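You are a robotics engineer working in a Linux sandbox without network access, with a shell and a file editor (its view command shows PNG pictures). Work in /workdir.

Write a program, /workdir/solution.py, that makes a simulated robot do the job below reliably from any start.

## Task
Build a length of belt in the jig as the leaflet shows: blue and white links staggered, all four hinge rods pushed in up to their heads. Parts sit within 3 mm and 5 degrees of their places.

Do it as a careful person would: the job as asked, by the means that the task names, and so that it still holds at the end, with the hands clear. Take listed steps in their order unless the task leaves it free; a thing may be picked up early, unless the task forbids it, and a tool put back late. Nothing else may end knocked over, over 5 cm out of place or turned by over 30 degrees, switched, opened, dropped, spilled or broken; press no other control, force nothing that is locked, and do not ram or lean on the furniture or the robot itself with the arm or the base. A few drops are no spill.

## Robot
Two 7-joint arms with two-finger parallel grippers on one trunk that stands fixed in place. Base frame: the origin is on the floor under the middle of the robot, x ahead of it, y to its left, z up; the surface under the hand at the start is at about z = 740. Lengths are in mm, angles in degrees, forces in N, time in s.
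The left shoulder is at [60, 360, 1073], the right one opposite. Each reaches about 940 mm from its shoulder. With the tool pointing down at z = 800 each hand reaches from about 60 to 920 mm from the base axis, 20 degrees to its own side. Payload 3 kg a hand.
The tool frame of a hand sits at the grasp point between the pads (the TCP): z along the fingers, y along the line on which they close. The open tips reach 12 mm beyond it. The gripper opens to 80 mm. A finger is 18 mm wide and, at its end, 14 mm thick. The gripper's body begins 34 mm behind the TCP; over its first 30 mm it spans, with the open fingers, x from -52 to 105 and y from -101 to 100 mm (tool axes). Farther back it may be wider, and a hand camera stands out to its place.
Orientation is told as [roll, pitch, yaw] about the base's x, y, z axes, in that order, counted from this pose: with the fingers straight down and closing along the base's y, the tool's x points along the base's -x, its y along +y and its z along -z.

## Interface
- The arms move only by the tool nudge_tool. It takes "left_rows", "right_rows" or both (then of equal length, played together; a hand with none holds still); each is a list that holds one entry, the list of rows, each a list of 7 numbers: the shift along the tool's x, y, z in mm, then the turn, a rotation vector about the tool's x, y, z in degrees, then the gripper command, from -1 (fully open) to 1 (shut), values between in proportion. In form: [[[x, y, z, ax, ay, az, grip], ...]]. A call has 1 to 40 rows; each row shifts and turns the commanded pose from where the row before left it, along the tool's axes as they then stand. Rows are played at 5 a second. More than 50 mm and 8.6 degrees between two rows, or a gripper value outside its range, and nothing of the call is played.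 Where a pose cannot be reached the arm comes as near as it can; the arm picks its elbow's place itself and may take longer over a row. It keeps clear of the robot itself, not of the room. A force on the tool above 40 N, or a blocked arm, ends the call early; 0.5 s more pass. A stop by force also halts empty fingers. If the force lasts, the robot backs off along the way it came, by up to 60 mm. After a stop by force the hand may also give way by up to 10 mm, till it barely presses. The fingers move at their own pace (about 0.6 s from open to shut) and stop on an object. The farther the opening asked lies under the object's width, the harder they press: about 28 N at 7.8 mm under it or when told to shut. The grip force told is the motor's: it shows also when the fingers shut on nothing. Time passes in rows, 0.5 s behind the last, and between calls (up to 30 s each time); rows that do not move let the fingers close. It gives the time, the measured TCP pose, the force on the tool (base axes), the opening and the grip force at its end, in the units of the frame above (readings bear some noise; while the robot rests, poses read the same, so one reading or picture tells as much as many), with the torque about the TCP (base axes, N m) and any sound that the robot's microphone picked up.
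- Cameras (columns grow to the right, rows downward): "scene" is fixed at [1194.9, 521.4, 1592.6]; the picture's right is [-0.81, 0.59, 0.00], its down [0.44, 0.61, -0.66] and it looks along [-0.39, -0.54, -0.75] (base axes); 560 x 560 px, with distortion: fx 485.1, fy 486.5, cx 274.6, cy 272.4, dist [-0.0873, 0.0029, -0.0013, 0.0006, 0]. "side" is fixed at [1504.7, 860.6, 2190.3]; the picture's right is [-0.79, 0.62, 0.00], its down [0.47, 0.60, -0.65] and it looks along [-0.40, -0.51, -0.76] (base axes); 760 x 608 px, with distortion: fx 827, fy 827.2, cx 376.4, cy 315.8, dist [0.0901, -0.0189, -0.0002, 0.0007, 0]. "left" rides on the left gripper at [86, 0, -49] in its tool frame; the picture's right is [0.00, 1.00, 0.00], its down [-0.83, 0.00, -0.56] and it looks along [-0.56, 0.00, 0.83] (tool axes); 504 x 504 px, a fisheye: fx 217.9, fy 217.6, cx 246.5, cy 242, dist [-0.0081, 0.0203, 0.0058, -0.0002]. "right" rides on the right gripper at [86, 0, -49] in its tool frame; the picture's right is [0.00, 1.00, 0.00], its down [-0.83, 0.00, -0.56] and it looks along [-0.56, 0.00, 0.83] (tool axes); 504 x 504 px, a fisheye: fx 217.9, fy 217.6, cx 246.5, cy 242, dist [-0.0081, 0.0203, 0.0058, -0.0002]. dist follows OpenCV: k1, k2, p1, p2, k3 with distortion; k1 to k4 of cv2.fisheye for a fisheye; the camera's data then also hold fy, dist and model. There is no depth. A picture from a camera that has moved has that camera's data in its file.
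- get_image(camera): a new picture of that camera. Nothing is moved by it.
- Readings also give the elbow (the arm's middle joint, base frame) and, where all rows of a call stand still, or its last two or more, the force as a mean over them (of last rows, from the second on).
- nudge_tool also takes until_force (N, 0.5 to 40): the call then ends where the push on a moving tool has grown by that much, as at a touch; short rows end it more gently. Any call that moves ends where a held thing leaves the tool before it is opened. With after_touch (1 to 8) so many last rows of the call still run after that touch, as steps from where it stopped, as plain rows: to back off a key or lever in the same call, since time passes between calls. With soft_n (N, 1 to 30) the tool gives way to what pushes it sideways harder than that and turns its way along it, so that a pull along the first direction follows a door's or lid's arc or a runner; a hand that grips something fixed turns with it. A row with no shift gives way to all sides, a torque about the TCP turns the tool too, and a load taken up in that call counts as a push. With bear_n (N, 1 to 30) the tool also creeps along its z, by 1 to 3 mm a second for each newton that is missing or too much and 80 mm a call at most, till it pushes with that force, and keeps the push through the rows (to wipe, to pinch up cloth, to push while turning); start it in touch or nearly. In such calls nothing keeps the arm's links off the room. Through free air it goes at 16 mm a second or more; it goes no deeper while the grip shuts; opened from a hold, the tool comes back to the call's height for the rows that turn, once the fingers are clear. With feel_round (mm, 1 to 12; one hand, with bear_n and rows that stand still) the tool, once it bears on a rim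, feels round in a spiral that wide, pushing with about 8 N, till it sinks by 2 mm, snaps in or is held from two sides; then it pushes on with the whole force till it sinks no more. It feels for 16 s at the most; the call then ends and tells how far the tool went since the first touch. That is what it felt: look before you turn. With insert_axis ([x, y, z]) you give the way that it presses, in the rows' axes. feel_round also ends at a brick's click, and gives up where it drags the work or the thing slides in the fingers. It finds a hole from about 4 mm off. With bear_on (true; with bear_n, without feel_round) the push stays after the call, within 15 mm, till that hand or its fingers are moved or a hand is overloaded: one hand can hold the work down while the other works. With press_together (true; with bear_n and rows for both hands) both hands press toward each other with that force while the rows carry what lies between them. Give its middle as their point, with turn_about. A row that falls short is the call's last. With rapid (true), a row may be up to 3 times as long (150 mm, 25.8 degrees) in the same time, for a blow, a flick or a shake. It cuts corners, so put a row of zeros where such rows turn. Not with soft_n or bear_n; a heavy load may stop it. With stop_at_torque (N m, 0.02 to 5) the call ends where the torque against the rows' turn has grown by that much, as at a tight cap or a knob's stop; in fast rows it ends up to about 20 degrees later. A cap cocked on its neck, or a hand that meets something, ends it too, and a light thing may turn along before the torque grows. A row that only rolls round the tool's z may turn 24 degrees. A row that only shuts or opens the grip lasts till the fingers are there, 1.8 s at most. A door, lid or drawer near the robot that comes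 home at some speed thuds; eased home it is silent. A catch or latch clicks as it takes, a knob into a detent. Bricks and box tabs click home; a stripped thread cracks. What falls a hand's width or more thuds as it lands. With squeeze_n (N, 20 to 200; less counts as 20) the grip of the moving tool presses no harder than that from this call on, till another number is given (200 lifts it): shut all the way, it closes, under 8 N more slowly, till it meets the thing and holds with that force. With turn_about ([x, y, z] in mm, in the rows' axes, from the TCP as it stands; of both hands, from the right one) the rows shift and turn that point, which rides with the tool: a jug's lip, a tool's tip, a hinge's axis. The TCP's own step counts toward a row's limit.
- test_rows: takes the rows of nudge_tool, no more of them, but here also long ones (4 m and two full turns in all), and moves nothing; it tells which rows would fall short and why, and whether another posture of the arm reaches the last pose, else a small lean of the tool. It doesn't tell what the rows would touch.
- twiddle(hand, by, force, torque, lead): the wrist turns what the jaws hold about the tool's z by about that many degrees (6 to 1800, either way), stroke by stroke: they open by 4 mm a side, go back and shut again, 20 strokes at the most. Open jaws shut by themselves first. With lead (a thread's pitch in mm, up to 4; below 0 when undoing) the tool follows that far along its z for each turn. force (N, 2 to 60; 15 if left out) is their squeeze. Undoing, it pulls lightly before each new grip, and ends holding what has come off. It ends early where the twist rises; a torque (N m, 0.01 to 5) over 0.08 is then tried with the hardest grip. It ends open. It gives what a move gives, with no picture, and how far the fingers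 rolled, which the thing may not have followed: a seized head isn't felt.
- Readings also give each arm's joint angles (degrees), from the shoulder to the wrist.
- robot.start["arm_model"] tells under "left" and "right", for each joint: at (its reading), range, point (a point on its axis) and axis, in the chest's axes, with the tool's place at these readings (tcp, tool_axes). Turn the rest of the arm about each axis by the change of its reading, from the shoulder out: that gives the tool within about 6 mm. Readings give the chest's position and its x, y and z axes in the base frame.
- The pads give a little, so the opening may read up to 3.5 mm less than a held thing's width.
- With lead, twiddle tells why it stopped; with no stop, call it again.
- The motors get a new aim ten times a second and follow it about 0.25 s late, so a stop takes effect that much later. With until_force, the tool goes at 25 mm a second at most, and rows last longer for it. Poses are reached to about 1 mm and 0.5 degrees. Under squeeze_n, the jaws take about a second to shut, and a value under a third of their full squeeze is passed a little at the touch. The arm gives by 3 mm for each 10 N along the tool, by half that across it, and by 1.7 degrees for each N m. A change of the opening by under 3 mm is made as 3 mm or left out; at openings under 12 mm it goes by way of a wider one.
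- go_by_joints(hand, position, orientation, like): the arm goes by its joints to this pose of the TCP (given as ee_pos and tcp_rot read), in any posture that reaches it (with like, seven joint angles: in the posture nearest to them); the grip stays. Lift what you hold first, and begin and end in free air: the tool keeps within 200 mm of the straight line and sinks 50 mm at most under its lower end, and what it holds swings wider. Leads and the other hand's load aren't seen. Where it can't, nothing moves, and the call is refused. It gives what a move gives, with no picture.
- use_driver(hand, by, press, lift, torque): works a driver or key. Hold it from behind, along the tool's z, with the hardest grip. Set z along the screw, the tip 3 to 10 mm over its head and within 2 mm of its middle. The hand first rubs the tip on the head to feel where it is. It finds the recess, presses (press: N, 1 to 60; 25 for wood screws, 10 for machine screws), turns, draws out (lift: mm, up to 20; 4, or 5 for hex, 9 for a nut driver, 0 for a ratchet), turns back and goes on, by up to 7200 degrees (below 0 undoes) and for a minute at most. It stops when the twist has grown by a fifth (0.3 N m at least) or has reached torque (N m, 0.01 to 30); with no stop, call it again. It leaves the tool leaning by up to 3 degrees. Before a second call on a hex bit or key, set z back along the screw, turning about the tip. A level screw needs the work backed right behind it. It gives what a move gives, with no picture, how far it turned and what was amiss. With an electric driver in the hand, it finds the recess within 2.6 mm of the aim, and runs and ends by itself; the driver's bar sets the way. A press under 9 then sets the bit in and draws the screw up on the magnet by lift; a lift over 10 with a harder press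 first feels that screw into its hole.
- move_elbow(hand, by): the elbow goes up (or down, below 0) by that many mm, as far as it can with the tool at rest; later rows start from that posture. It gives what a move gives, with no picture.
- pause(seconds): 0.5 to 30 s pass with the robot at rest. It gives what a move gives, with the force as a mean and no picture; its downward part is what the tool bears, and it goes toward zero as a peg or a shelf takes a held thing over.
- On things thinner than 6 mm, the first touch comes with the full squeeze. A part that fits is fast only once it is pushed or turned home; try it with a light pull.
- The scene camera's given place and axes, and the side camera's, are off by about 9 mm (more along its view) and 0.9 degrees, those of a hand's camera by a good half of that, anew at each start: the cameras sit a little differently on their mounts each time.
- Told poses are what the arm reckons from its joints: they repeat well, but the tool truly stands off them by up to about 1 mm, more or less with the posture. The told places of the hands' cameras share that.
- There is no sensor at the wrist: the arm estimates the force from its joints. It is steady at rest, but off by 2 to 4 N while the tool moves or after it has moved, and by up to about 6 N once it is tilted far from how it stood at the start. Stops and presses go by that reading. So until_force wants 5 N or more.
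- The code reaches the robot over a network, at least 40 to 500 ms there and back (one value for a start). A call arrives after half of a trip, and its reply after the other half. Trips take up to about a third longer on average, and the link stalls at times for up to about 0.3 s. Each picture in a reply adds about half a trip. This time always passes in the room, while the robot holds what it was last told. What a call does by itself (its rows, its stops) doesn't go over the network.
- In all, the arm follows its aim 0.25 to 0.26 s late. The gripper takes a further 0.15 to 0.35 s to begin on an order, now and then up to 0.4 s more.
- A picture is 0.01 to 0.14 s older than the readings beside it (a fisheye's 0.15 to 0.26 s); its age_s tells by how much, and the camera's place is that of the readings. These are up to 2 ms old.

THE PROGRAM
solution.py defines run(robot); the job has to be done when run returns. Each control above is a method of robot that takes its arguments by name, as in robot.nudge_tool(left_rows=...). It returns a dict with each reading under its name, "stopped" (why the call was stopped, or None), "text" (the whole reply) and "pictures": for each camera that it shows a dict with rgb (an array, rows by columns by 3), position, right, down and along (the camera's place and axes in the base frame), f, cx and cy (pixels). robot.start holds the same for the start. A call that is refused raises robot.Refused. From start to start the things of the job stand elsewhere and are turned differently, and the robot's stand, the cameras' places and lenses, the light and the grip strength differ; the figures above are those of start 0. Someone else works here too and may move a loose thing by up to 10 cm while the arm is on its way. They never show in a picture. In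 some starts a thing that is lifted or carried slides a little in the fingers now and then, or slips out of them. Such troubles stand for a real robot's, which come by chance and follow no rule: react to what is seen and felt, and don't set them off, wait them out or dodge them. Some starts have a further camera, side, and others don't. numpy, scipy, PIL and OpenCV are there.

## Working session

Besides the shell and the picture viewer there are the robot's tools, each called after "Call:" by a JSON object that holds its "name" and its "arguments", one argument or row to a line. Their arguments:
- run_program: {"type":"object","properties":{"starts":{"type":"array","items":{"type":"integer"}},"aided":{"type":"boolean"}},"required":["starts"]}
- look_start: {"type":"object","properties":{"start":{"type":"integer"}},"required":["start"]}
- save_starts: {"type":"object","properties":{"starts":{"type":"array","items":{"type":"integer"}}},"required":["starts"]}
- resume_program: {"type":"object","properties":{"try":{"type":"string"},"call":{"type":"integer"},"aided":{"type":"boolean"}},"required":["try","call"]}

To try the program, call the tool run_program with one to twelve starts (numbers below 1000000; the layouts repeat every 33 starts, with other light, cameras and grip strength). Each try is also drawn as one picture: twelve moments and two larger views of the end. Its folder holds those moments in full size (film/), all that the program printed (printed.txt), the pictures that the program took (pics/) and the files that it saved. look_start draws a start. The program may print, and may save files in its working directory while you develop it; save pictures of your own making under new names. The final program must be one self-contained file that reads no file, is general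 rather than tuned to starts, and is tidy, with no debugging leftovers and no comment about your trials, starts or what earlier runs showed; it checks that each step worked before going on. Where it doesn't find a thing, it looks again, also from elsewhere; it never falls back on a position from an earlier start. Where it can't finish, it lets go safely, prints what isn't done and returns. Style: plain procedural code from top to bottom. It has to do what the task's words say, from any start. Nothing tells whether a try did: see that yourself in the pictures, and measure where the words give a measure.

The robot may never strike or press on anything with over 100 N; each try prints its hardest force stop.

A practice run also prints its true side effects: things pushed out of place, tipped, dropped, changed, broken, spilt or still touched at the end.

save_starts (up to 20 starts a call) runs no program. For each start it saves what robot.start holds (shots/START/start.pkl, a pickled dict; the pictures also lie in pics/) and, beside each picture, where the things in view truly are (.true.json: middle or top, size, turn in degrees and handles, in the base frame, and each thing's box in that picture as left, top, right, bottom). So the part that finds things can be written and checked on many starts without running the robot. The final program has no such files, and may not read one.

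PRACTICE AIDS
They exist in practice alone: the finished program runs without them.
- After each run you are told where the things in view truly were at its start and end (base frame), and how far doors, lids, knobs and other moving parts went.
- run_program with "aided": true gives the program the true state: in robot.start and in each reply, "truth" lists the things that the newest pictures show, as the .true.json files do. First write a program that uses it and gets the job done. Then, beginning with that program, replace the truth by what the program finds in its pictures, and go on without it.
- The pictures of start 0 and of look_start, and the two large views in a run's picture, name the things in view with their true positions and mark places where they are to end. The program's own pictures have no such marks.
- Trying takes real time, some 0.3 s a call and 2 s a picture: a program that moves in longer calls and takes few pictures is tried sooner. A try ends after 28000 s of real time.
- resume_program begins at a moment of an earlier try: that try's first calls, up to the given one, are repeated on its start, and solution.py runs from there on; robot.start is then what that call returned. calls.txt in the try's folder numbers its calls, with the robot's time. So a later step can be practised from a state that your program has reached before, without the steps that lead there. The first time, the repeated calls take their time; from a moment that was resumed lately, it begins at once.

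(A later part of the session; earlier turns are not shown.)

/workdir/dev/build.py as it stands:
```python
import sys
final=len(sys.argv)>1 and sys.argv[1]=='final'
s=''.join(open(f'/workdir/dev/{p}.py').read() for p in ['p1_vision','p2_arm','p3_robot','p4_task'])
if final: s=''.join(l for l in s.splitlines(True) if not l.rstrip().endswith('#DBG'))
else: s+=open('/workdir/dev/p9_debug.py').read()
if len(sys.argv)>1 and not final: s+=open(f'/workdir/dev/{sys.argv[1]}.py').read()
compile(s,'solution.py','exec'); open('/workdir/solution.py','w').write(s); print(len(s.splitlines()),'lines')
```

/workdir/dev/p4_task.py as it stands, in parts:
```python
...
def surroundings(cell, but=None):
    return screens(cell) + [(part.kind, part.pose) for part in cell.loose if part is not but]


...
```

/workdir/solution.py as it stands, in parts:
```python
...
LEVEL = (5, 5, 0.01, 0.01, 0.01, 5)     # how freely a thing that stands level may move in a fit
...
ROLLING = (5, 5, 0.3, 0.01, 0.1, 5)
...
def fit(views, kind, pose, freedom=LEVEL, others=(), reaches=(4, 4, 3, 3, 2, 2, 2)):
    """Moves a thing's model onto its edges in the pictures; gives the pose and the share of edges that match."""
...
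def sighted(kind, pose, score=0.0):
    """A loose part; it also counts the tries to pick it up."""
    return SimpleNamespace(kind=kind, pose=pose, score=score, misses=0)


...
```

```bash
cd /workdir/runs; for s in 144 148; do echo == $s; grep -v "stride\|settled\|travel\|sighting\|  jig\|calibr\|leaflet\|in hand\|SEAT\|lowered" 047_start$s/log.txt | cut -c1-200 | tail -32; done
```

```text
== 144
1066s c577 #78 r down 0.94 [-0.2 -0.9 0.3]
1068s c578 #78 r gripped 11.10 30.80 [-0.3, 0.5, 3.0]
1072s c581 #78 r TESTDROP rod [146.6 24.8 43.0]
1081s c586 #78 r FIND AGAIN rod [664.9 -116.9 837.9]
1086s c590 #79 r   about
1092s c594 #80 r   about
1100s c599 #81 r   about
1100s c599 #81 r FALLEN rod 0.82 [630.7 -201.5 747.8] -89.93 10.06
1136s c603 #82 r PLAN ROD 38 [630.7 -201.5 747.8] 19.51 roll 0.00 [-0.0 -8.0 -0.0]
1142s c607 #83 r close rod [630.4 -201.9 747.6] -89.91 moved 0.56 0.85 aslant [-1.6 -0.1 -1.7] [0.0 0.4 -0.0] 0.81
1146s c609 #83 r down 0.39 [-0.3 -0.2 0.1]
1148s c610 #83 r gripped 10.90 31.10 [-1.1, -0.6, 1.5]
0s c614 #84 r eye over rod [91.3 4.9 44.0]
1152s c614 #84 r tip [16.8 0.9 1.7]
0s c617 #85 r eye over rod [91.8 4.9 44.2]
1154s c617 #85 r tip [0.1 0.1 0.1]
1166s c620 #85 r threading (0, 0) 62.21 [61.8 -0.3 1.2] [-0.6, -0.4, -0.2]
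1184s c628 #86 r pushed [-2.2 0.6 -1.1] [-0.7, -2.6, 1.9]
1187s c631 #87 r ROD GAP 38 [-1.0 0.2 0.6] 0.73
1187s c631 #87 r PLAN ROD 76 [460.0 -364.4 759.0] 17.78 roll 6.00 [6.0 -14.0 -0.7]
1193s c635 #88 r close rod [459.0 -363.5 759.1] -112.00 moved 1.32 0.91 aslant [1.1 0.1 0.9] [-0.0 -0.3 0.0] 0.91
1197s c637 #88 r down 0.27 [-0.2 0.1 0.2]
1199s c638 #88 r gripped 11.10 30.40 [-1.3, 3.0, 1.4]
1206s c642 #88 r TESTDROP rod [64.1 62.8 43.0]
1215s c647 #88 r FIND AGAIN rod [702.9 -34.1 838.9]
1219s c651 #89 r   about rod[811. -86. 759.]0.70
1225s c655 #90 r   about rod[811. -86. 759.]0.47 rod[819. -86. 746.]0.82
1225s c655 #90 r FALLEN rod 0.82 [818.6 -85.8 746.4] -102.38 1.05
1244s c667 #92  found rod [818.7 -86.3 745.9] -102.17 0.49
1255s c675 #94  found rod [818.7 -86.3 745.9] -102.26 0.47
1267s c683 #96  found rod [818.6 -86.0 745.9] -102.31 0.49
1279s c691 #98  found rod [813.2 -79.4 759.0] -101.69 0.53
== 148
1367s c646 #87 l close rod [834.7 445.1 759.0] 93.28 moved 1.62 0.87 aslant [1.6 0.2 1.5] [-0.0 -0.7 0.1] 0.90
1372s c648 #87 l down 0.59 [-0.0 0.2 0.5]
1374s c649 #87 l gripped 11.00 36.30 [0.4, 3.0, -0.4]
1380s c653 #87 l TESTDROP rod [100.7 7.7 43.0]
1390s c658 #87 l FIND AGAIN rod [701.7 120.8 838.0]
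1396s c662 #88 l   about
1402s c666 #89 l   about
1412s c671 #90 l   about
1412s c671 #90 l FALLEN rod 0.74 [697.4 122.0 787.8] 94.00 0.19
1448s c675 #91 l PLAN ROD 38 [697.4 122.0 787.8] 14.75 roll 0.00 [-0.0 -14.0 -0.0]
1455s c679 #92 l close rod [697.6 121.5 787.6] 93.99 moved 0.58 0.81 aslant [-0.1 0.0 -0.1] [-0.0 -0.2 0.0] 0.81
1460s c681 #92 l down 0.85 [-0.0 0.8 0.3]
1462s c682 #92 l gripped 11.00 35.80 [0.8, 3.4, -1.8]
0s c686 #93 l eye over rod [94.9 3.4 40.3]
1467s c686 #93 l tip [18.3 0.1 1.0]
0s c694 #94 l eye over rod [94.9 3.2 40.3]
1476s c694 #94 l tip [-0.4 0.1 1.2]
1502s c707 #94 l threading (0, 0) 60.59 [59.8 0.4 -0.4] [-1.3, 2.9, -1.0]
1522s c715 #95 l pushed [-2.2 -0.4 -1.1] [0.2, 6.3, -0.5]
1525s c718 #96 l ROD GAP 38 [-1.1 0.7 0.5] 0.88
1525s c718 #96 l PLAN ROD 76 [867.9 448.1 759.1] 34.71 roll 12.00 [11.9 -13.9 -1.5]
1534s c722 #97 l close rod [868.5 447.3 759.1] 93.18 moved 1.01 0.89 aslant [1.3 0.2 1.2] [-0.0 -0.4 0.1] 0.89
1545s c729 #97 l down 0.44 [-0.4 0.2 0.1]
1547s c730 #97 l gripped 11.00 35.60 [-0.1, 4.2, 0.0]
1556s c734 #97 l TESTDROP rod [87.7 66.4 43.0]
1566s c739 #97 l FIND AGAIN rod [643.3 108.0 837.9]
1572s c743 #98 l   about rod[571. 145. 759.]0.80
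1572s c743 #98 l FALLEN rod 0.80 [571.0 144.8 758.9] 74.86 0.01
1578s c747 #99  found rod [566.0 147.9 759.0] 74.56 0.57
1584s c751 #100  found rod [566.8 150.4 759.0] 74.55 0.51
1589s c755 #101  found rod [566.8 150.4 759.0] 74.56 0.51
1594s c759 #102  found rod [571.7 142.9 745.9] 75.05 0.53
```

```bash
cd /workdir/dev && mkdir -p bak13 && cp p1_vision.py p2_arm.py p3_robot.py p4_task.py build.py bak13/ && python3 build.py final && cd .. && wc solution.py && awk 'length>120 {print FILENAME": "FNR": "length}' solution.py; grep -n "DBG\|open(\|imwrite\|pickle\|truth" solution.py; python3 -c "import ast;ast.parse(open('solution.py').read())"; python3 -m pyflakes solution.py 2>&1 | head
```

```text
1785 lines
 1785 12372 90584 solution.py
solution.py: 1314: 121
python3.13: No module named pyflakes
```

```bash
cd /workdir; sed -n 1296,1330p solution.py; grep -n 'ROLLING if wanted' dev/*.py
```

```text
               "white on rib": (45, 52), "blue on back": (25, 53), "blue on rib": (25, 53), "rod": (9, 13.5)}


def forget(cell, part):
    cell.loose = [other for other in cell.loose if other is not part]


def surroundings(cell, but=None):
    return screens(cell) + [(part.kind, part.pose) for part in cell.loose if part is not but]


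def look_about(cell, hand, wanted, middle):
    """Looks for a lacking part near this point, from three sides unless it is plain to see; it may lie on others."""
    views, finds, others = [], [], surroundings(cell)
    for twist in (-40, -130, 50):
        if not any(part.score > 0.72 for part in finds):
            views.append(look_at(cell, hand, np.r_[middle[:2], TABLE + 15], 190, twist))
            finds += [sighted(kind, pose) for kind, pose in find_lying(views[-1], wanted, others)]
            finds = [sighted(part.kind, *fit(views, part.kind, part.pose, ROLLING if wanted == "rod" else LEVEL, others))
                     for part in finds if plausible(cell, part)]
    if not any(part.score > 0.6 for part in finds):
        solids = [place(pose, corners) for kind, pose in others if kind != "leaflet"
                  for corners in SHAPES[kind]["solids"]]
        ground = relief(solids + [place(pose, BOUNDS["rest"]) for _, pose in cell.rests])
        finds.append(sighted(wanted, *find_fallen(views, wanted, middle, ground, others)))
    part = max(finds, key=lambda part: part.score)
    if part.score > 0.5:
        cell.loose.append(part)


def find_again(cell, hand, part):
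    """Looks for a part that is not where it was: nearby, then all over the bench."""
    forget(cell, part)
    look_about(cell, hand, needed_as(part.kind), place(part.pose, BOUNDS[part.kind].mean(0)))
    survey(cell)
dev/p4_task.py:25:            finds = [sighted(part.kind, *fit(views, part.kind, part.pose, ROLLING if wanted == "rod" else LEVEL, others))
```

```bash
cd /workdir/dev; python3 - <<'E'
s=open('p4_task.py').read()
old='''            finds = [sighted(part.kind, *fit(views, part.kind, part.pose, ROLLING if wanted == "rod" else LEVEL, others))
'''
new='''            finds = [sighted(part.kind, *fit(views, part.kind, part.pose, freedoms, others))
'''
assert old in s
s=s.replace(old,new)
old='''    views, finds, others = [], [], surroundings(cell)
    for twist in (-40, -130, 50):
'''
new='''    views, finds, others = [], [], surroundings(cell)
    freedoms = ROLLING if wanted == "rod" else LEVEL
    for twist in (-40, -130, 50):
'''
assert old in s
s=s.replace(old,new)
open('p4_task.py','w').write(s)
E
python3 build.py final; cd ..; awk 'length>120 {print FILENAME": "FNR": "length}' solution.py; grep -n "DBG" solution.py; python3 -c "import solution"; cp solution.py dev/bak13/solution_final5.py; cp dev/p4_task.py dev/bak13/
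```

```text
1786 lines
```

Call:
{"name": "run_program", "arguments": {
  "starts": [570,571,572,573,574,575,576,577,578,579,580,581],
  "aided": false
}}

```text
start 570: the program ran to its end; ended at 717 s after 468 calls; force stops 0; side effects: none; picture: runs/048_start570/film.png
truly, at the start (base frame, mm): long belt link middle [846.0, -3.0, 754.0], turned 50.0 degrees; short belt link middle [589.0, -275.0, 754.0], turned 149.0 degrees; long belt link middle [734.0, -126.0, 754.0], turned 105.0 degrees; short belt link middle [496.0, -190.0, 754.0], turned 116.0 degrees; long belt link middle [608.0, -180.0, 754.0], turned 167.0 degrees; short belt link middle [801.0, -277.0, 754.0], turned -139.0 degrees; long belt link middle [673.0, 218.0, 754.0], turned 16.0 degrees; short belt link middle [570.0, 268.0, 754.0], turned -4.0 degrees; hinge rod middle [789.0, 408.0, 759.0], turned 63.0 degrees; hinge rod middle [759.0, 423.0, 759.0], turned 63.0 degrees; hinge rod middle [729.0, 438.0, 759.0], turned 63.0 degrees; hinge rod middle [698.0, 454.0, 759.0], turned 63.0 degrees; belt leaflet middle [377.0, 105.0, 873.0], turned 89.0 degrees; rod rest middle [741.0, 425.0, 750.0], turned 63.0 degrees
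truly, at the end (base frame, mm): long belt link middle [679.0, 94.0, 784.0], turned 91.0 degrees; short belt link middle [680.0, 19.0, 784.0], turned -90.0 degrees; long belt link middle [641.0, 44.0, 784.0], turned 90.0 degrees; short belt link middle [604.0, 19.0, 784.0], turned 90.0 degrees; long belt link middle [603.0, 94.0, 784.0], turned 90.0 degrees; short belt link middle [641.0, 119.0, 784.0], turned -89.0 degrees; long belt link middle [717.0, 44.0, 784.0], turned -90.0 degrees; short belt link middle [717.0, 119.0, 784.0], turned -89.0 degrees; hinge rod middle [584.0, 77.0, 776.0], turned 90.0 degrees; hinge rod middle [622.0, 77.0, 776.0], turned 90.0 degrees; hinge rod middle [660.0, 77.0, 776.0], turned 91.0 degrees; hinge rod middle [698.0, 77.0, 776.0], turned 90.0 degrees

start 571: the program ran to its end; ended at 1164 s after 647 calls; force stops 0; side effects: none; picture: runs/048_start571/film.png
truly, at the start (base frame, mm): long belt link middle [415.0, 127.0, 754.0], turned 45.0 degrees; short belt link middle [882.0, 333.0, 754.0], turned 0.0 degrees; long belt link middle [568.0, 223.0, 754.0], turned -90.0 degrees; short belt link middle [714.0, 408.0, 754.0], turned 75.0 degrees; long belt link middle [696.0, 245.0, 754.0], turned -149.0 degrees; short belt link middle [590.0, 332.0, 754.0], turned 114.0 degrees; long belt link middle [778.0, -382.0, 754.0], turned -169.0 degrees; short belt link middle [484.0, -105.0, 754.0], turned -147.0 degrees; hinge rod middle [476.0, -363.0, 759.0], turned -53.0 degrees; hinge rod middle [503.0, -342.0, 759.0], turned -53.0 degrees; hinge rod middle [530.0, -321.0, 759.0], turned -53.0 degrees; hinge rod middle [557.0, -301.0, 759.0], turned -53.0 degrees; rod rest middle [513.0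, -327.0, 750.0], turned -53.0 degrees; belt leaflet middle [872.0, -63.0, 873.0], turned -99.0 degrees
truly, at the end (base frame, mm): long belt link middle [621.0, 6.0, 784.0], turned 90.0 degrees; short belt link middle [697.0, 81.0, 784.0], turned -90.0 degrees; long belt link middle [583.0, 56.0, 784.0], turned -90.0 degrees; short belt link middle [659.0, -19.0, 784.0], turned -89.0 degrees; long belt link middle [660.0, 56.0, 784.0], turned 90.0 degrees; short belt link middle [621.0, 81.0, 784.0], turned 90.0 degrees; long belt link middle [697.0, 6.0, 784.0], turned -90.0 degrees; short belt link middle [583.0, -19.0, 784.0], turned 90.0 degrees; hinge rod middle [602.0, 23.0, 776.0], turned -90.0 degrees; hinge rod middle [679.0, 23.0, 776.0], turned -89.0 degrees; hinge rod middle [641.0, 23.0, 776.0], turned -90.0 degrees; hinge rod middle [717.0, 23.0, 776.0], turned -90.0 degrees; rod rest middle [544.0, -296.0, 750.0], turned -73.0 degrees

start 572: the program ran to its end; ended at 699 s after 479 calls; force stops 0; side effects: none; picture: runs/048_start572/film.png
truly, at the start (base frame, mm): long belt link middle [386.0, 235.0, 754.0], turned 160.0 degrees; short belt link middle [401.0, 133.0, 754.0], turned 174.0 degrees; long belt link middle [556.0, 152.0, 754.0], turned -83.0 degrees; short belt link middle [549.0, 408.0, 754.0], turned -151.0 degrees; long belt link middle [696.0, 134.0, 754.0], turned 16.0 degrees; short belt link middle [495.0, 315.0, 754.0], turned -44.0 degrees; long belt link middle [432.0, -151.0, 754.0], turned -154.0 degrees; short belt link middle [633.0, -188.0, 754.0], turned -76.0 degrees; hinge rod middle [459.0, -321.0, 759.0], turned -116.0 degrees; hinge rod middle [490.0, -336.0, 759.0],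 turned -116.0 degrees; hinge rod middle [520.0, -351.0, 759.0], turned -116.0 degrees; hinge rod middle [551.0, -366.0, 759.0], turned -116.0 degrees; rod rest middle [508.0, -338.0, 750.0], turned -116.0 degrees
truly, at the end (base frame, mm): long belt link middle [647.0, -44.0, 784.0], turned 90.0 degrees; short belt link middle [609.0, -69.0, 784.0], turned -89.0 degrees; long belt link middle [532.0, 6.0, 784.0], turned -90.0 degrees; short belt link middle [570.0, 31.0, 784.0], turned -90.0 degrees; long belt link middle [571.0, -44.0, 784.0], turned -90.0 degrees; short belt link middle [647.0, 31.0, 784.0], turned -90.0 degrees; long belt link middle [609.0, 6.0, 784.0], turned 90.0 degrees; short belt link middle [533.0, -69.0, 784.0], turned -89.0 degrees; hinge rod middle [666.0, -27.0, 776.0], turned -90.0 degrees; hinge rod middle [628.0, -27.0, 776.0], turned -90.0 degrees; hinge rod middle [590.0, -27.0, 776.0], turned -90.0 degrees; hinge rod middle [552.0, -27.0, 776.0], turned -89.0 degrees; rod rest middle [508.0, -338.0, 750.0], turned -116.0 degrees

start 573: the program ran to its end; ended at 684 s after 466 calls; force stops 0; side effects: none; picture: runs/048_start573/film.png
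truly, at the start (base frame, mm): long belt link middle [442.0, -52.0, 754.0], turned -102.0 degrees; short belt link middle [408.0, 322.0, 754.0], turned -72.0 degrees; long belt link middle [590.0, 241.0, 754.0], turned -96.0 degrees; short belt link middle [568.0, 407.0, 754.0], turned -56.0 degrees; long belt link middle [741.0, 205.0, 754.0], turned 157.0 degrees; short belt link middle [411.0, 59.0, 754.0], turned 169.0 degrees; long belt link middle [644.0, -129.0, 754.0], turned 89.0 degrees; short belt link middle [782.0, -37.0, 754.0], turned -31.0 degrees; hinge rod middle [487.0, -295.0, 759.0], turned -112.0 degrees; hinge rod middle [518.0, -308.0, 759.0], turned -112.0 degrees; hinge rod middle [550.0, -321.0, 759.0], turned -112.0 degrees; hinge rod middle [581.0, -334.0, 759.0], turned -112.0 degrees; rod rest middle [536.0, -309.0, 750.0], turned -112.0 degrees; belt leaflet middle [950.0, 40.0, 873.0], turned -87.0 degrees
truly, at the end (base frame, mm): long belt link middle [582.0, 56.0, 784.0], turned -90.0 degrees; short belt link middle [659.0, -19.0, 784.0], turned -89.0 degrees; long belt link middle [621.0, 6.0, 784.0], turned -90.0 degrees; short belt link middle [620.0, 81.0, 784.0], turned -90.0 degrees; long belt link middle [659.0, 56.0, 784.0], turned 90.0 degrees; short belt link middle [582.0, -19.0, 784.0], turned 90.0 degrees; long belt link middle [697.0, 6.0, 784.0], turned 90.0 degrees; short belt link middle [697.0, 81.0, 784.0], turned 90.0 degrees; hinge rod middle [716.0, 23.0, 776.0], turned -90.0 degrees; hinge rod middle [678.0, 23.0, 776.0], turned -90.0 degrees; hinge rod middle [640.0, 23.0, 776.0], turned -90.0 degrees; hinge rod middle [602.0, 22.0, 776.0], turned -90.0 degrees; rod rest middle [536.0, -309.0, 750.0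], turned -112.0 degrees

start 574: the program ran to its end; ended at 719 s after 474 calls; force stops 0; side effects: none; picture: runs/048_start574/film.png
truly, at the start (base frame, mm): long belt link middle [687.0, 415.0, 754.0], turned -156.0 degrees; short belt link middle [516.0, 284.0, 754.0], turned -65.0 degrees; long belt link middle [705.0, 153.0, 754.0], turned 25.0 degrees; short belt link middle [586.0, 167.0, 754.0], turned 10.0 degrees; long belt link middle [522.0, -40.0, 754.0], turned -180.0 degrees; short belt link middle [702.0, 259.0, 754.0], turned 123.0 degrees; long belt link middle [430.0, -286.0, 754.0], turned -13.0 degrees; short belt link middle [757.0, -200.0, 754.0], turned 83.0 degrees; hinge rod middle [631.0, -338.0, 759.0], turned -99.0 degrees; hinge rod middle [665.0, -343.0, 759.0], turned -99.0 degrees; hinge rod middle [699.0, -349.0, 759.0], turned -99.0 degrees; hinge rod middle [732.0, -354.0, 759.0], turned -99.0 degrees; rod rest middle [683.0, -340.0, 750.0], turned -99.0 degrees
truly, at the end (base frame, mm): long belt link middle [710.0, 6.0, 784.0], turned 90.0 degrees; short belt link middle [748.0, 31.0, 784.0], turned -90.0 degrees; long belt link middle [671.0, -44.0, 784.0], turned -90.0 degrees; short belt link middle [709.0, -69.0, 784.0], turned -90.0 degrees; long belt link middle [633.0, 6.0, 784.0], turned -90.0 degrees; short belt link middle [671.0, 31.0, 784.0], turned 90.0 degrees; long belt link middle [747.0, -44.0, 784.0], turned 90.0 degrees; short belt link middle [633.0, -69.0, 784.0], turned 90.0 degrees; hinge rod middle [652.0, -27.0, 776.0], turned -90.0 degrees; hinge rod middle [690.0, -27.0, 776.0], turned -90.0 degrees; hinge rod middle [728.0, -27.0, 776.0], turned -90.0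 degrees; hinge rod middle [766.0, -27.0, 776.0], turned -90.0 degrees; rod rest middle [683.0, -340.0, 750.0], turned -99.0 degrees

start 575: the program ran to its end; ended at 699 s after 442 calls; force stops 0; side effects: none; picture: runs/048_start575/film.png
truly, at the start (base frame, mm): long belt link middle [430.0, 105.0, 754.0], turned 47.0 degrees; short belt link middle [655.0, 446.0, 754.0], turned -136.0 degrees; long belt link middle [666.0, 314.0, 754.0], turned -72.0 degrees; short belt link middle [735.0, 186.0, 754.0], turned -156.0 degrees; long belt link middle [498.0, 241.0, 754.0], turned -65.0 degrees; short belt link middle [757.0, 266.0, 754.0], turned 92.0 degrees; long belt link middle [701.0, -147.0, 754.0], turned -70.0 degrees; short belt link middle [462.0, -68.0, 754.0], turned 4.0 degrees; hinge rod middle [444.0, -259.0, 759.0], turned -69.0 degrees; hinge rod middle [476.0, -247.0, 759.0], turned -69.0 degrees; hinge rod middle [508.0, -235.0, 759.0], turned -69.0 degrees; hinge rod middle [539.0, -222.0, 759.0], turned -69.0 degrees; rod rest middle [490.0, -235.0, 750.0], turned -69.0 degrees
truly, at the end (base frame, mm): long belt link middle [583.0, 56.0, 784.0], turned 90.0 degrees; short belt link middle [659.0, -19.0, 784.0], turned 91.0 degrees; long belt link middle [658.0, 56.0, 784.0], turned -90.0 degrees; short belt link middle [621.0, 81.0, 784.0], turned 90.0 degrees; long belt link middle [697.0, 6.0, 784.0], turned -89.0 degrees; short belt link middle [697.0, 81.0, 784.0], turned 90.0 degrees; long belt link middle [621.0, 6.0, 784.0], turned -90.0 degrees; short belt link middle [583.0, -19.0, 784.0], turned -89.0 degrees; hinge rod middle [602.0, 23.0, 776.0], turned -90.0 degrees; hinge rod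 middle [640.0, 23.0, 776.0], turned -90.0 degrees; hinge rod middle [678.0, 23.0, 776.0], turned -89.0 degrees; hinge rod middle [716.0, 23.0, 776.0], turned -89.0 degrees; rod rest middle [490.0, -235.0, 750.0], turned -69.0 degrees

start 576: the program ran to its end; ended at 764 s after 457 calls; force stops 0; side effects: none; picture: runs/048_start576/film.png
truly, at the start (base frame, mm): long belt link middle [600.0, 360.0, 754.0], turned -47.0 degrees; short belt link middle [826.0, 306.0, 754.0], turned 115.0 degrees; long belt link middle [571.0, 115.0, 754.0], turned -44.0 degrees; short belt link middle [638.0, 262.0, 754.0], turned 99.0 degrees; long belt link middle [380.0, 23.0, 754.0], turned 178.0 degrees; short belt link middle [412.0, 121.0, 754.0], turned 70.0 degrees; long belt link middle [414.0, -118.0, 754.0], turned 55.0 degrees; short belt link middle [655.0, -307.0, 754.0], turned 148.0 degrees; hinge rod middle [389.0, -342.0, 759.0], turned -76.0 degrees; hinge rod middle [422.0, -334.0, 759.0], turned -76.0 degrees; hinge rod middle [455.0, -325.0, 759.0], turned -76.0 degrees; hinge rod middle [488.0, -317.0, 759.0], turned -76.0 degrees; rod rest middle [438.0, -324.0, 750.0], turned -76.0 degrees; belt leaflet middle [847.0, 19.0, 873.0], turned -104.0 degrees
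truly, at the end (base frame, mm): long belt link middle [647.0, -44.0, 784.0], turned -89.0 degrees; short belt link middle [647.0, 31.0, 784.0], turned 90.0 degrees; long belt link middle [533.0, 6.0, 784.0], turned -90.0 degrees; short belt link middle [609.0, -69.0, 784.0], turned 90.0 degrees; long belt link middle [571.0, -44.0, 784.0], turned 91.0 degrees; short belt link middle [571.0, 31.0, 784.0], turned 90.0 degrees; long belt link middle [609.0, 6.0, 784.0], turned 90.0 degrees; short belt link middle [532.0, -69.0, 784.0], turned 90.0 degrees; hinge rod middle [666.0, -27.0, 776.0], turned -89.0 degrees; hinge rod middle [628.0, -27.0, 776.0], turned -90.0 degrees; hinge rod middle [552.0, -27.0, 776.0], turned -90.0 degrees; hinge rod middle [590.0, -27.0, 776.0], turned -90.0 degrees; rod rest middle [437.0, -324.0, 750.0], turned -76.0 degrees

start 577: the program ran to its end; ended at 794 s after 505 calls; force stops 0; side effects: none; picture: runs/048_start577/film.png
truly, at the start (base frame, mm): long belt link middle [801.0, -169.0, 754.0], turned 92.0 degrees; short belt link middle [875.0, -377.0, 754.0], turned 64.0 degrees; long belt link middle [504.0, -307.0, 754.0], turned -77.0 degrees; short belt link middle [800.0, -289.0, 754.0], turned -95.0 degrees; long belt link middle [654.0, -152.0, 754.0], turned 2.0 degrees; short belt link middle [876.0, -43.0, 754.0], turned -94.0 degrees; long belt link middle [549.0, 432.0, 754.0], turned -98.0 degrees; short belt link middle [767.0, 181.0, 754.0], turned 105.0 degrees; hinge rod middle [873.0, 374.0, 759.0], turned 93.0 degrees; hinge rod middle [839.0, 372.0, 759.0], turned 93.0 degrees; hinge rod middle [805.0, 370.0, 759.0], turned 93.0 degrees; hinge rod middle [771.0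, 368.0, 759.0], turned 93.0 degrees; belt leaflet middle [425.0, 10.0, 873.0], turned 83.0 degrees
truly, at the end (base frame, mm): long belt link middle [691.0, -6.0, 784.0], turned 90.0 degrees; short belt link middle [653.0, -31.0, 784.0], turned 90.0 degrees; long belt link middle [653.0, 44.0, 784.0], turned -89.0 degrees; short belt link middle [691.0, 69.0, 784.0], turned -90.0 degrees; long belt link middle [729.0, 44.0, 784.0], turned 90.0 degrees; short belt link middle [729.0, -31.0, 784.0], turned 90.0 degrees; long belt link middle [767.0, -6.0, 784.0], turned -90.0 degrees; short belt link middle [767.0, 69.0, 784.0], turned 91.0 degrees; hinge rod middle [634.0, 27.0, 776.0], turned 91.0 degrees; hinge rod middle [672.0, 27.0, 776.0], turned 90.0 degrees; hinge rod middle [710.0, 27.0, 776.0], turned 90.0 degrees; hinge rod middle [748.0, 27.0, 776.0], turned 90.0 degrees

start 578: the program ran to its end; ended at 775 s after 505 calls; force stops 0; side effects: none; picture: runs/048_start578/film.png
truly, at the start (base frame, mm): long belt link middle [860.0, -88.0, 754.0], turned -99.0 degrees; short belt link middle [759.0, -481.0, 754.0], turned -151.0 degrees; long belt link middle [899.0, -267.0, 754.0], turned -71.0 degrees; short belt link middle [622.0, -446.0, 754.0], turned -151.0 degrees; long belt link middle [683.0, -328.0, 754.0], turned 53.0 degrees; short belt link middle [555.0, -525.0, 754.0], turned -2.0 degrees; long belt link middle [764.0, 42.0, 754.0], turned -48.0 degrees; short belt link middle [566.0, 140.0, 754.0], turned -96.0 degrees; hinge rod middle [753.0, 202.0, 759.0], turned 78.0 degrees; hinge rod middle [719.0, 210.0, 759.0], turned 78.0 degrees; hinge rod middle [686.0, 217.0, 759.0], turned 78.0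 degrees; hinge rod middle [653.0, 224.0, 759.0], turned 78.0 degrees; belt leaflet middle [397.0, -198.0, 873.0], turned 92.0 degrees; rod rest middle [701.0, 207.0, 750.0], turned 78.0 degrees
truly, at the end (base frame, mm): long belt link middle [602.0, -106.0, 784.0], turned -90.0 degrees; short belt link middle [603.0, -181.0, 784.0], turned -90.0 degrees; long belt link middle [641.0, -156.0, 784.0], turned -90.0 degrees; short belt link middle [680.0, -181.0, 784.0], turned -90.0 degrees; long belt link middle [718.0, -156.0, 784.0], turned 90.0 degrees; short belt link middle [717.0, -81.0, 784.0], turned 91.0 degrees; long belt link middle [679.0, -106.0, 784.0], turned -90.0 degrees; short belt link middle [641.0, -81.0, 784.0], turned -90.0 degrees; hinge rod middle [584.0, -123.0, 776.0], turned 90.0 degrees; hinge rod middle [622.0, -123.0, 776.0], turned 90.0 degrees; hinge rod middle [660.0, -123.0, 776.0], turned 90.0 degrees; hinge rod middle [698.0, -123.0, 776.0], turned 91.0 degrees; belt leaflet middle [397.0, -198.0, 873.0], turned 92.0 degrees

start 579: the program ran to its end; ended at 751 s after 485 calls; force stops 0; side effects: none; picture: runs/048_start579/film.png
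truly, at the start (base frame, mm): long belt link middle [832.0, -46.0, 754.0], turned 150.0 degrees; short belt link middle [854.0, -310.0, 754.0], turned -127.0 degrees; long belt link middle [676.0, -267.0, 754.0], turned -78.0 degrees; short belt link middle [659.0, -466.0, 754.0], turned 21.0 degrees; long belt link middle [540.0, -222.0, 754.0], turned -26.0 degrees; short belt link middle [528.0, -335.0, 754.0], turned -132.0 degrees; long belt link middle [568.0, 145.0, 754.0], turned -14.0 degrees; short belt link middle [514.0, -123.0, 754.0], turned -62.0 degrees; hinge rod middle [843.0, 125.0, 759.0], turned 86.0 degrees; hinge rod middle [809.0, 128.0, 759.0], turned 86.0 degrees; hinge rod middle [775.0, 130.0, 759.0], turned 86.0 degrees; hinge rod middle [741.0, 133.0, 759.0], turned 86.0 degrees; belt leaflet middle [338.0, -50.0, 873.0], turned 91.0 degrees; rod rest middle [792.0, 123.0, 750.0], turned 86.0 degrees
truly, at the end (base frame, mm): long belt link middle [604.0, -56.0, 784.0], turned 91.0 degrees; short belt link middle [603.0, -131.0, 784.0], turned -90.0 degrees; long belt link middle [642.0, -106.0, 784.0], turned -90.0 degrees; short belt link middle [717.0, -31.0, 784.0], turned 90.0 degrees; long belt link middle [717.0, -106.0, 784.0], turned 90.0 degrees; short belt link middle [680.0, -131.0, 784.0], turned -90.0 degrees; long belt link middle [679.0, -56.0, 784.0], turned 90.0 degrees; short belt link middle [642.0, -31.0, 784.0], turned -90.0 degrees; hinge rod middle [584.0, -73.0, 776.0], turned 90.0 degrees; hinge rod middle [623.0, -72.0, 776.0], turned 90.0 degrees; hinge rod middle [661.0, -73.0, 776.0], turned 90.0 degrees; hinge rod middle [698.0, -73.0, 776.0], turned 90.0 degrees

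start 580: the program ran to its end; ended at 807 s after 529 calls; force stops 0; side effects: none; picture: runs/048_start580/film.png
truly, at the start (base frame, mm): long belt link middle [739.0, 337.0, 754.0], turned -62.0 degrees; short belt link middle [605.0, 174.0, 754.0], turned -2.0 degrees; long belt link middle [538.0, 22.0, 754.0], turned 176.0 degrees; short belt link middle [583.0, 340.0, 754.0], turned 70.0 degrees; long belt link middle [727.0, 116.0, 754.0], turned -151.0 degrees; short belt link middle [805.0, 217.0, 754.0], turned 45.0 degrees; long belt link middle [574.0, -110.0, 754.0], turned 94.0 degrees; short belt link middle [882.0, -485.0, 754.0], turned 64.0 degrees; hinge rod middle [527.0, -363.0, 759.0], turned -113.0 degrees; hinge rod middle [559.0, -376.0, 759.0], turned -113.0 degrees; hinge rod middle [590.0, -389.0, 759.0], turned -113.0 degrees; hinge rod middle [621.0, -402.0, 759.0], turned -113.0 degrees; rod rest middle [577.0, -377.0, 750.0], turned -113.0 degrees; belt leaflet middle [994.0, -121.0, 873.0], turned -103.0 degrees
truly, at the end (base frame, mm): long belt link middle [797.0, -94.0, 784.0], turned -89.0 degrees; short belt link middle [682.0, -119.0, 784.0], turned 90.0 degrees; long belt link middle [720.0, -94.0, 784.0], turned -90.0 degrees; short belt link middle [720.0, -19.0, 784.0], turned -90.0 degrees; long belt link middle [758.0, -44.0, 784.0], turned -90.0 degrees; short belt link middle [796.0, -19.0, 784.0], turned -90.0 degrees; long belt link middle [682.0, -44.0, 784.0], turned 90.0 degrees; short belt link middle [759.0, -119.0, 784.0], turned 91.0 degrees; hinge rod middle [816.0, -77.0, 776.0], turned -89.0 degrees; hinge rod middle [739.0, -77.0, 776.0], turned -90.0 degrees;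 hinge rod middle [701.0, -77.0, 776.0], turned -90.0 degrees; hinge rod middle [777.0, -78.0, 776.0], turned -89.0 degrees; rod rest middle [577.0, -377.0, 750.0], turned -113.0 degrees

start 581: the program ran to its end; ended at 1053 s after 547 calls; force stops 0; side effects: none; picture: runs/048_start581/film.png
truly, at the start (base frame, mm): long belt link middle [467.0, 115.0, 754.0], turned -60.0 degrees; short belt link middle [554.0, 294.0, 754.0], turned -121.0 degrees; long belt link middle [643.0, 204.0, 754.0], turned -79.0 degrees; short belt link middle [425.0, 344.0, 754.0], turned 13.0 degrees; long belt link middle [783.0, 80.0, 756.0], turned -111.0 degrees; short belt link middle [744.0, 453.0, 754.0], turned -158.0 degrees; long belt link middle [444.0, -92.0, 754.0], turned -135.0 degrees; short belt link middle [704.0, -105.0, 754.0], turned 82.0 degrees; hinge rod middle [637.0, -248.0, 759.0], turned -88.0 degrees; hinge rod middle [671.0, -247.0, 759.0], turned -88.0 degrees; hinge rod middle [705.0, -246.0, 759.0], turned -88.0 degrees; hinge rod middle [739.0, -245.0, 759.0], turned -88.0 degrees; rod rest middle [688.0, -241.0, 750.0], turned -88.0 degrees
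truly, at the end (base frame, mm): long belt link middle [582.0, 56.0, 784.0], turned -90.0 degrees; short belt link middle [621.0, 81.0, 784.0], turned -90.0 degrees; long belt link middle [621.0, 6.0, 784.0], turned -89.0 degrees; short belt link middle [697.0, 81.0, 784.0], turned 90.0 degrees; long belt link middle [697.0, 6.0, 784.0], turned 91.0 degrees; short belt link middle [659.0, -19.0, 784.0], turned 90.0 degrees; long belt link middle [659.0, 56.0, 784.0], turned 90.0 degrees; short belt link middle [582.0, -19.0, 784.0], turned 90.0 degrees; hinge rod middle [601.0, 23.0, 776.0], turned -90.0 degrees; hinge rod middle [640.0, 23.0, 776.0], turned -90.0 degrees; hinge rod middle [678.0, 23.0, 776.0], turned -90.0 degrees; hinge rod middle [716.0, 23.0, 776.0], turned -89.0 degrees
```

```bash
cd /workdir; for d in runs/048_start*; do echo "== $d: $(cat $d/printed.txt | tr '\n' '|' | cut -c1-400)"; done; ls runs/048_start571 runs/048_start571/film; head -5 runs/048_start571/calls.txt; cmp solution.py dev/bak13/solution_final5.py
```

```text
== runs/048_start570: 
== runs/048_start571: 
== runs/048_start572: 
== runs/048_start573: 
== runs/048_start574: 
== runs/048_start575: 
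== runs/048_start576: 
== runs/048_start577: 
== runs/048_start578: 
== runs/048_start579: 
== runs/048_start580: 
== runs/048_start581: 
runs/048_start571:
calls.txt
film
film.png
pics
printed.txt
solution.py

runs/048_start571/film:
00_0s.png
01_40s.png
02_67s.png
03_130s.png
04_210s.png
05_295s.png
06_371s.png
07_510s.png
08_630s.png
09_864s.png
10_1029s.png
11_1164s.png
1 1.1 s nudge_tool
2 3.1 s go_by_joints
3 4.4 s nudge_tool
4 5.4 s nudge_tool
5 6.9 s go_by_joints
```

View /workdir/runs/048_start571/film.png

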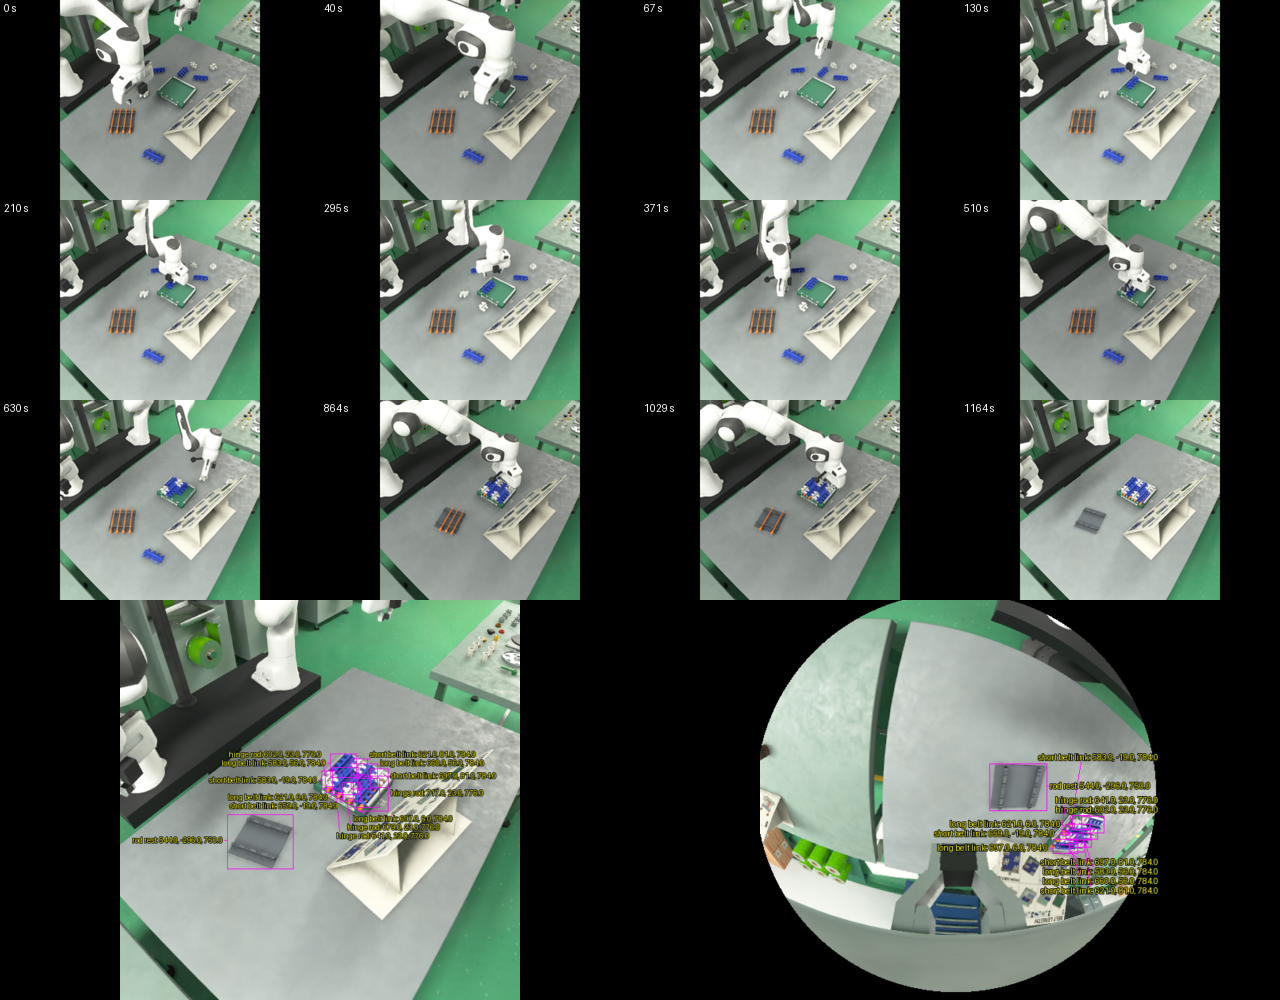

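View /workdir/runs/048_start581/film.png

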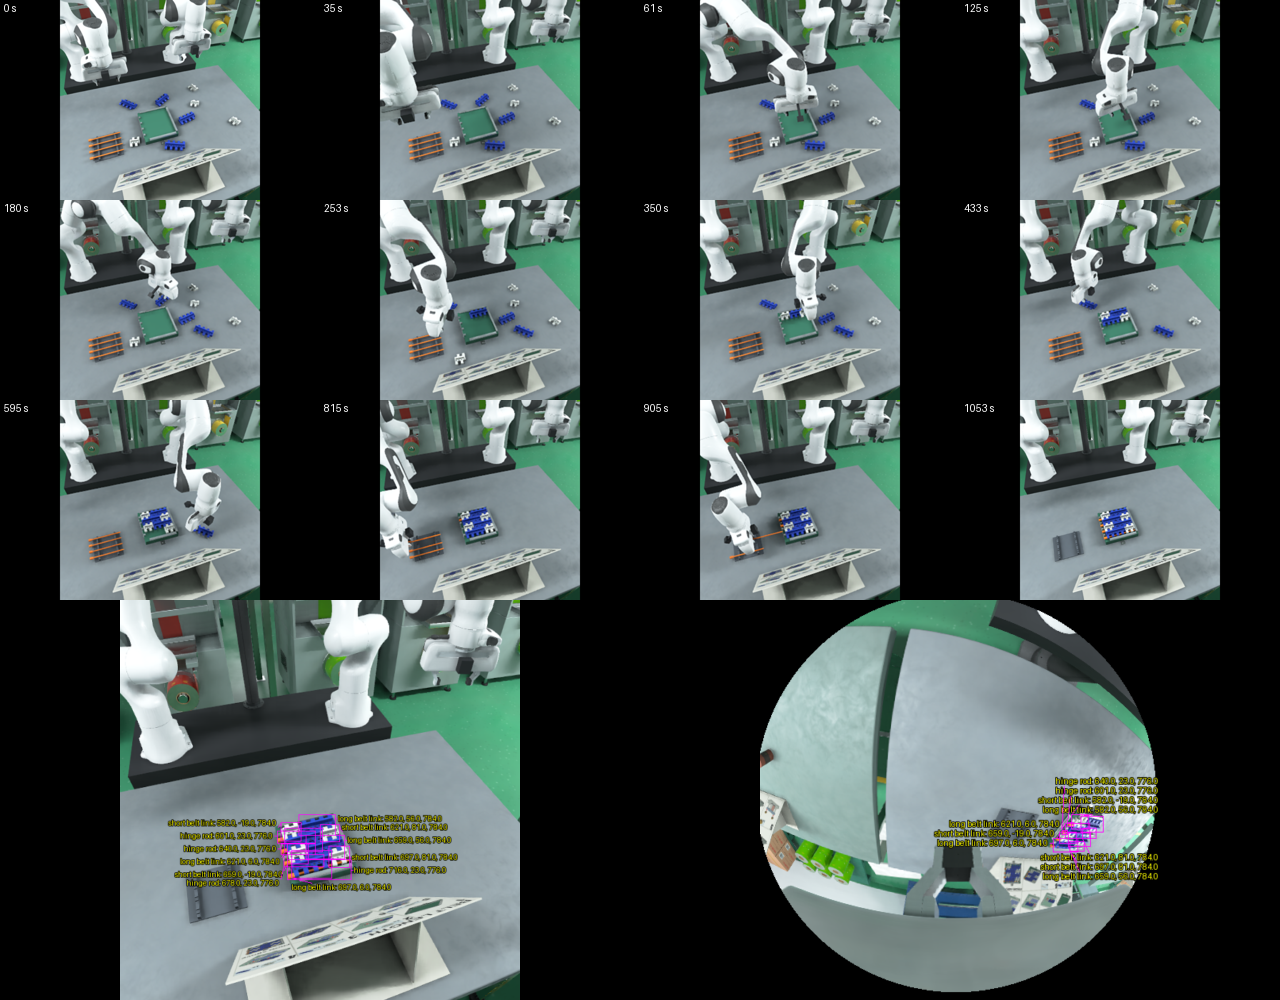

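```bash
cd /workdir; awk '$2>=700 && $2<=880' runs/048_start571/calls.txt | tr '\n' ';' | cut -c1-5000; echo; ls runs/048_start571/pics | grep png | tr '\n' ' ' | cut -c1-6000; echo; ls runs/048_start571/pics | grep json | head -3; cat runs/048_start571/pics/$(ls runs/048_start571/pics | grep json | tail -1)
```

```text
391 700.1 s nudge_tool;392 700.4 s get_image;393 701.9 s nudge_tool;394 703.1 s nudge_tool;395 704.2 s nudge_tool;396 705.4 s nudge_tool;397 706.5 s nudge_tool;398 707.6 s nudge_tool;399 710.6 s nudge_tool;400 712.7 s nudge_tool;401 714.7 s nudge_tool;402 714.9 s get_image;403 716.9 s nudge_tool;404 719.4 s go_by_joints;405 720.9 s go_by_joints;406 722.2 s nudge_tool;407 723.6 s nudge_tool;408 726.4 s go_by_joints;409 727.7 s go_by_joints;410 729.0 s nudge_tool;411 729.3 s get_image;412 731.3 s nudge_tool;413 733.6 s nudge_tool;414 735.6 s nudge_tool;415 737.6 s nudge_tool;416 739.0 s go_by_joints;417 740.1 s go_by_joints;418 741.3 s go_by_joints;419 743.9 s go_by_joints;420 746.0 s nudge_tool;421 746.2 s get_image;422 747.4 s nudge_tool;423 749.2 s nudge_tool;424 750.5 s nudge_tool;425 751.6 s nudge_tool;426 752.8 s nudge_tool;427 753.9 s nudge_tool;428 755.0 s nudge_tool;429 756.2 s nudge_tool;430 756.4 s get_image;431 758.0 s nudge_tool;432 759.2 s nudge_tool;433 760.3 s nudge_tool;434 761.5 s nudge_tool;435 762.6 s nudge_tool;436 763.8 s nudge_tool;437 766.7 s nudge_tool;438 768.8 s nudge_tool;439 770.8 s nudge_tool;440 771.0 s get_image;441 773.0 s nudge_tool;442 774.6 s go_by_joints;443 776.0 s nudge_tool;444 776.2 s get_image;445 779.2 s nudge_tool;446 782.3 s go_by_joints;447 783.8 s go_by_joints;448 785.1 s nudge_tool;449 785.4 s get_image;450 787.2 s nudge_tool;451 789.6 s nudge_tool;452 791.5 s nudge_tool;453 792.7 s nudge_tool;454 794.9 s go_by_joints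;455 796.2 s nudge_tool;456 796.4 s get_image;457 797.9 s nudge_tool;458 799.4 s nudge_tool;459 799.7 s get_image;460 801.2 s nudge_tool;461 802.6 s nudge_tool;462 811.3 s nudge_tool;463 811.6 s get_image;464 813.6 s nudge_tool;465 815.6 s nudge_tool;466 818.0 s nudge_tool;467 819.7 s go_by_joints;468 821.0 s nudge_tool;469 822.3 s nudge_tool;470 831.3 s nudge_tool;471 832.6 s nudge_tool;472 834.5 s nudge_tool;473 834.8 s get_image;474 837.0 s nudge_tool;475 839.1 s go_by_joints;476 840.4 s nudge_tool;477 840.7 s get_image;478 843.3 s nudge_tool;479 846.4 s go_by_joints;480 847.7 s go_by_joints;481 849.1 s nudge_tool;482 849.3 s get_image;483 851.1 s nudge_tool;484 854.5 s go_by_joints;485 855.8 s nudge_tool;486 856.0 s get_image;487 857.6 s nudge_tool;488 860.8 s go_by_joints;489 862.3 s go_by_joints;490 864.4 s nudge_tool;491 864.6 s get_image;492 867.3 s nudge_tool;493 870.5 s go_by_joints;494 871.6 s go_by_joints;495 873.0 s nudge_tool;496 873.2 s get_image;497 875.0 s nudge_tool;498 878.3 s go_by_joints;499 879.6 s nudge_tool;500 879.9 s get_image;

000_left.png 000_right.png 000_scene.png 000_side.png 008_left.png 013_left.png 023_right.png 028_right.png 033_right.png 038_right.png 043_right.png 054_left.png 059_left.png 064_left.png 069_left.png 084_left.png 089_left.png 095_left.png 100_left.png 108_left.png 118_left.png 129_left.png 133_left.png 144_left.png 150_left.png 159_left.png 163_left.png 169_left.png 173_left.png 178_left.png 185_left.png 195_left.png 206_left.png 210_left.png 218_left.png 227_left.png 238_left.png 248_right.png 256_right.png 266_right.png 275_right.png 283_right.png 293_right.png 297_right.png 306_right.png 310_right.png 321_right.png 330_left.png 339_left.png 348_left.png 359_left.png 364_left.png 377_left.png 382_left.png 391_left.png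 400_left.png 411_left.png 416_left.png 424_left.png 434_left.png 444_left.png 453_right.png 464_right.png 473_right.png 483_right.png 487_right.png 493_right.png 500_right.png 503_right.png 507_right.png 518_right.png 522_right.png 527_right.png 531_right.png 537_right.png 542_right.png 546_right.png 550_right.png 555_right.png 560_right.png 565_right.png 572_right.png 575_right.png 590_right.png 600_right.png 604_right.png 609_right.png 613_right.png 618_right.png 624_right.png 631_right.png 636_right.png 649_right.png 660_right.png 664_right.png 672_right.png 675_right.png 679_right.png 691_right.png 692_right.png 693_right.png 694_right.png 

000_left.json
000_right.json
000_scene.json
{"position": [701.6, -171.2, 868.3], "right": [-0.9516, -0.0035, -0.3072], "down": [-0.1966, 0.7755, 0.6], "along": [0.2362, 0.6314, -0.7387], "f": 217.9, "cx": 246.5, "cy": 242.0, "fy": 217.6, "dist": [-0.0081, 0.0203, 0.0058, -0.0002], "model": "fisheye", "age_s": 0.23}
```

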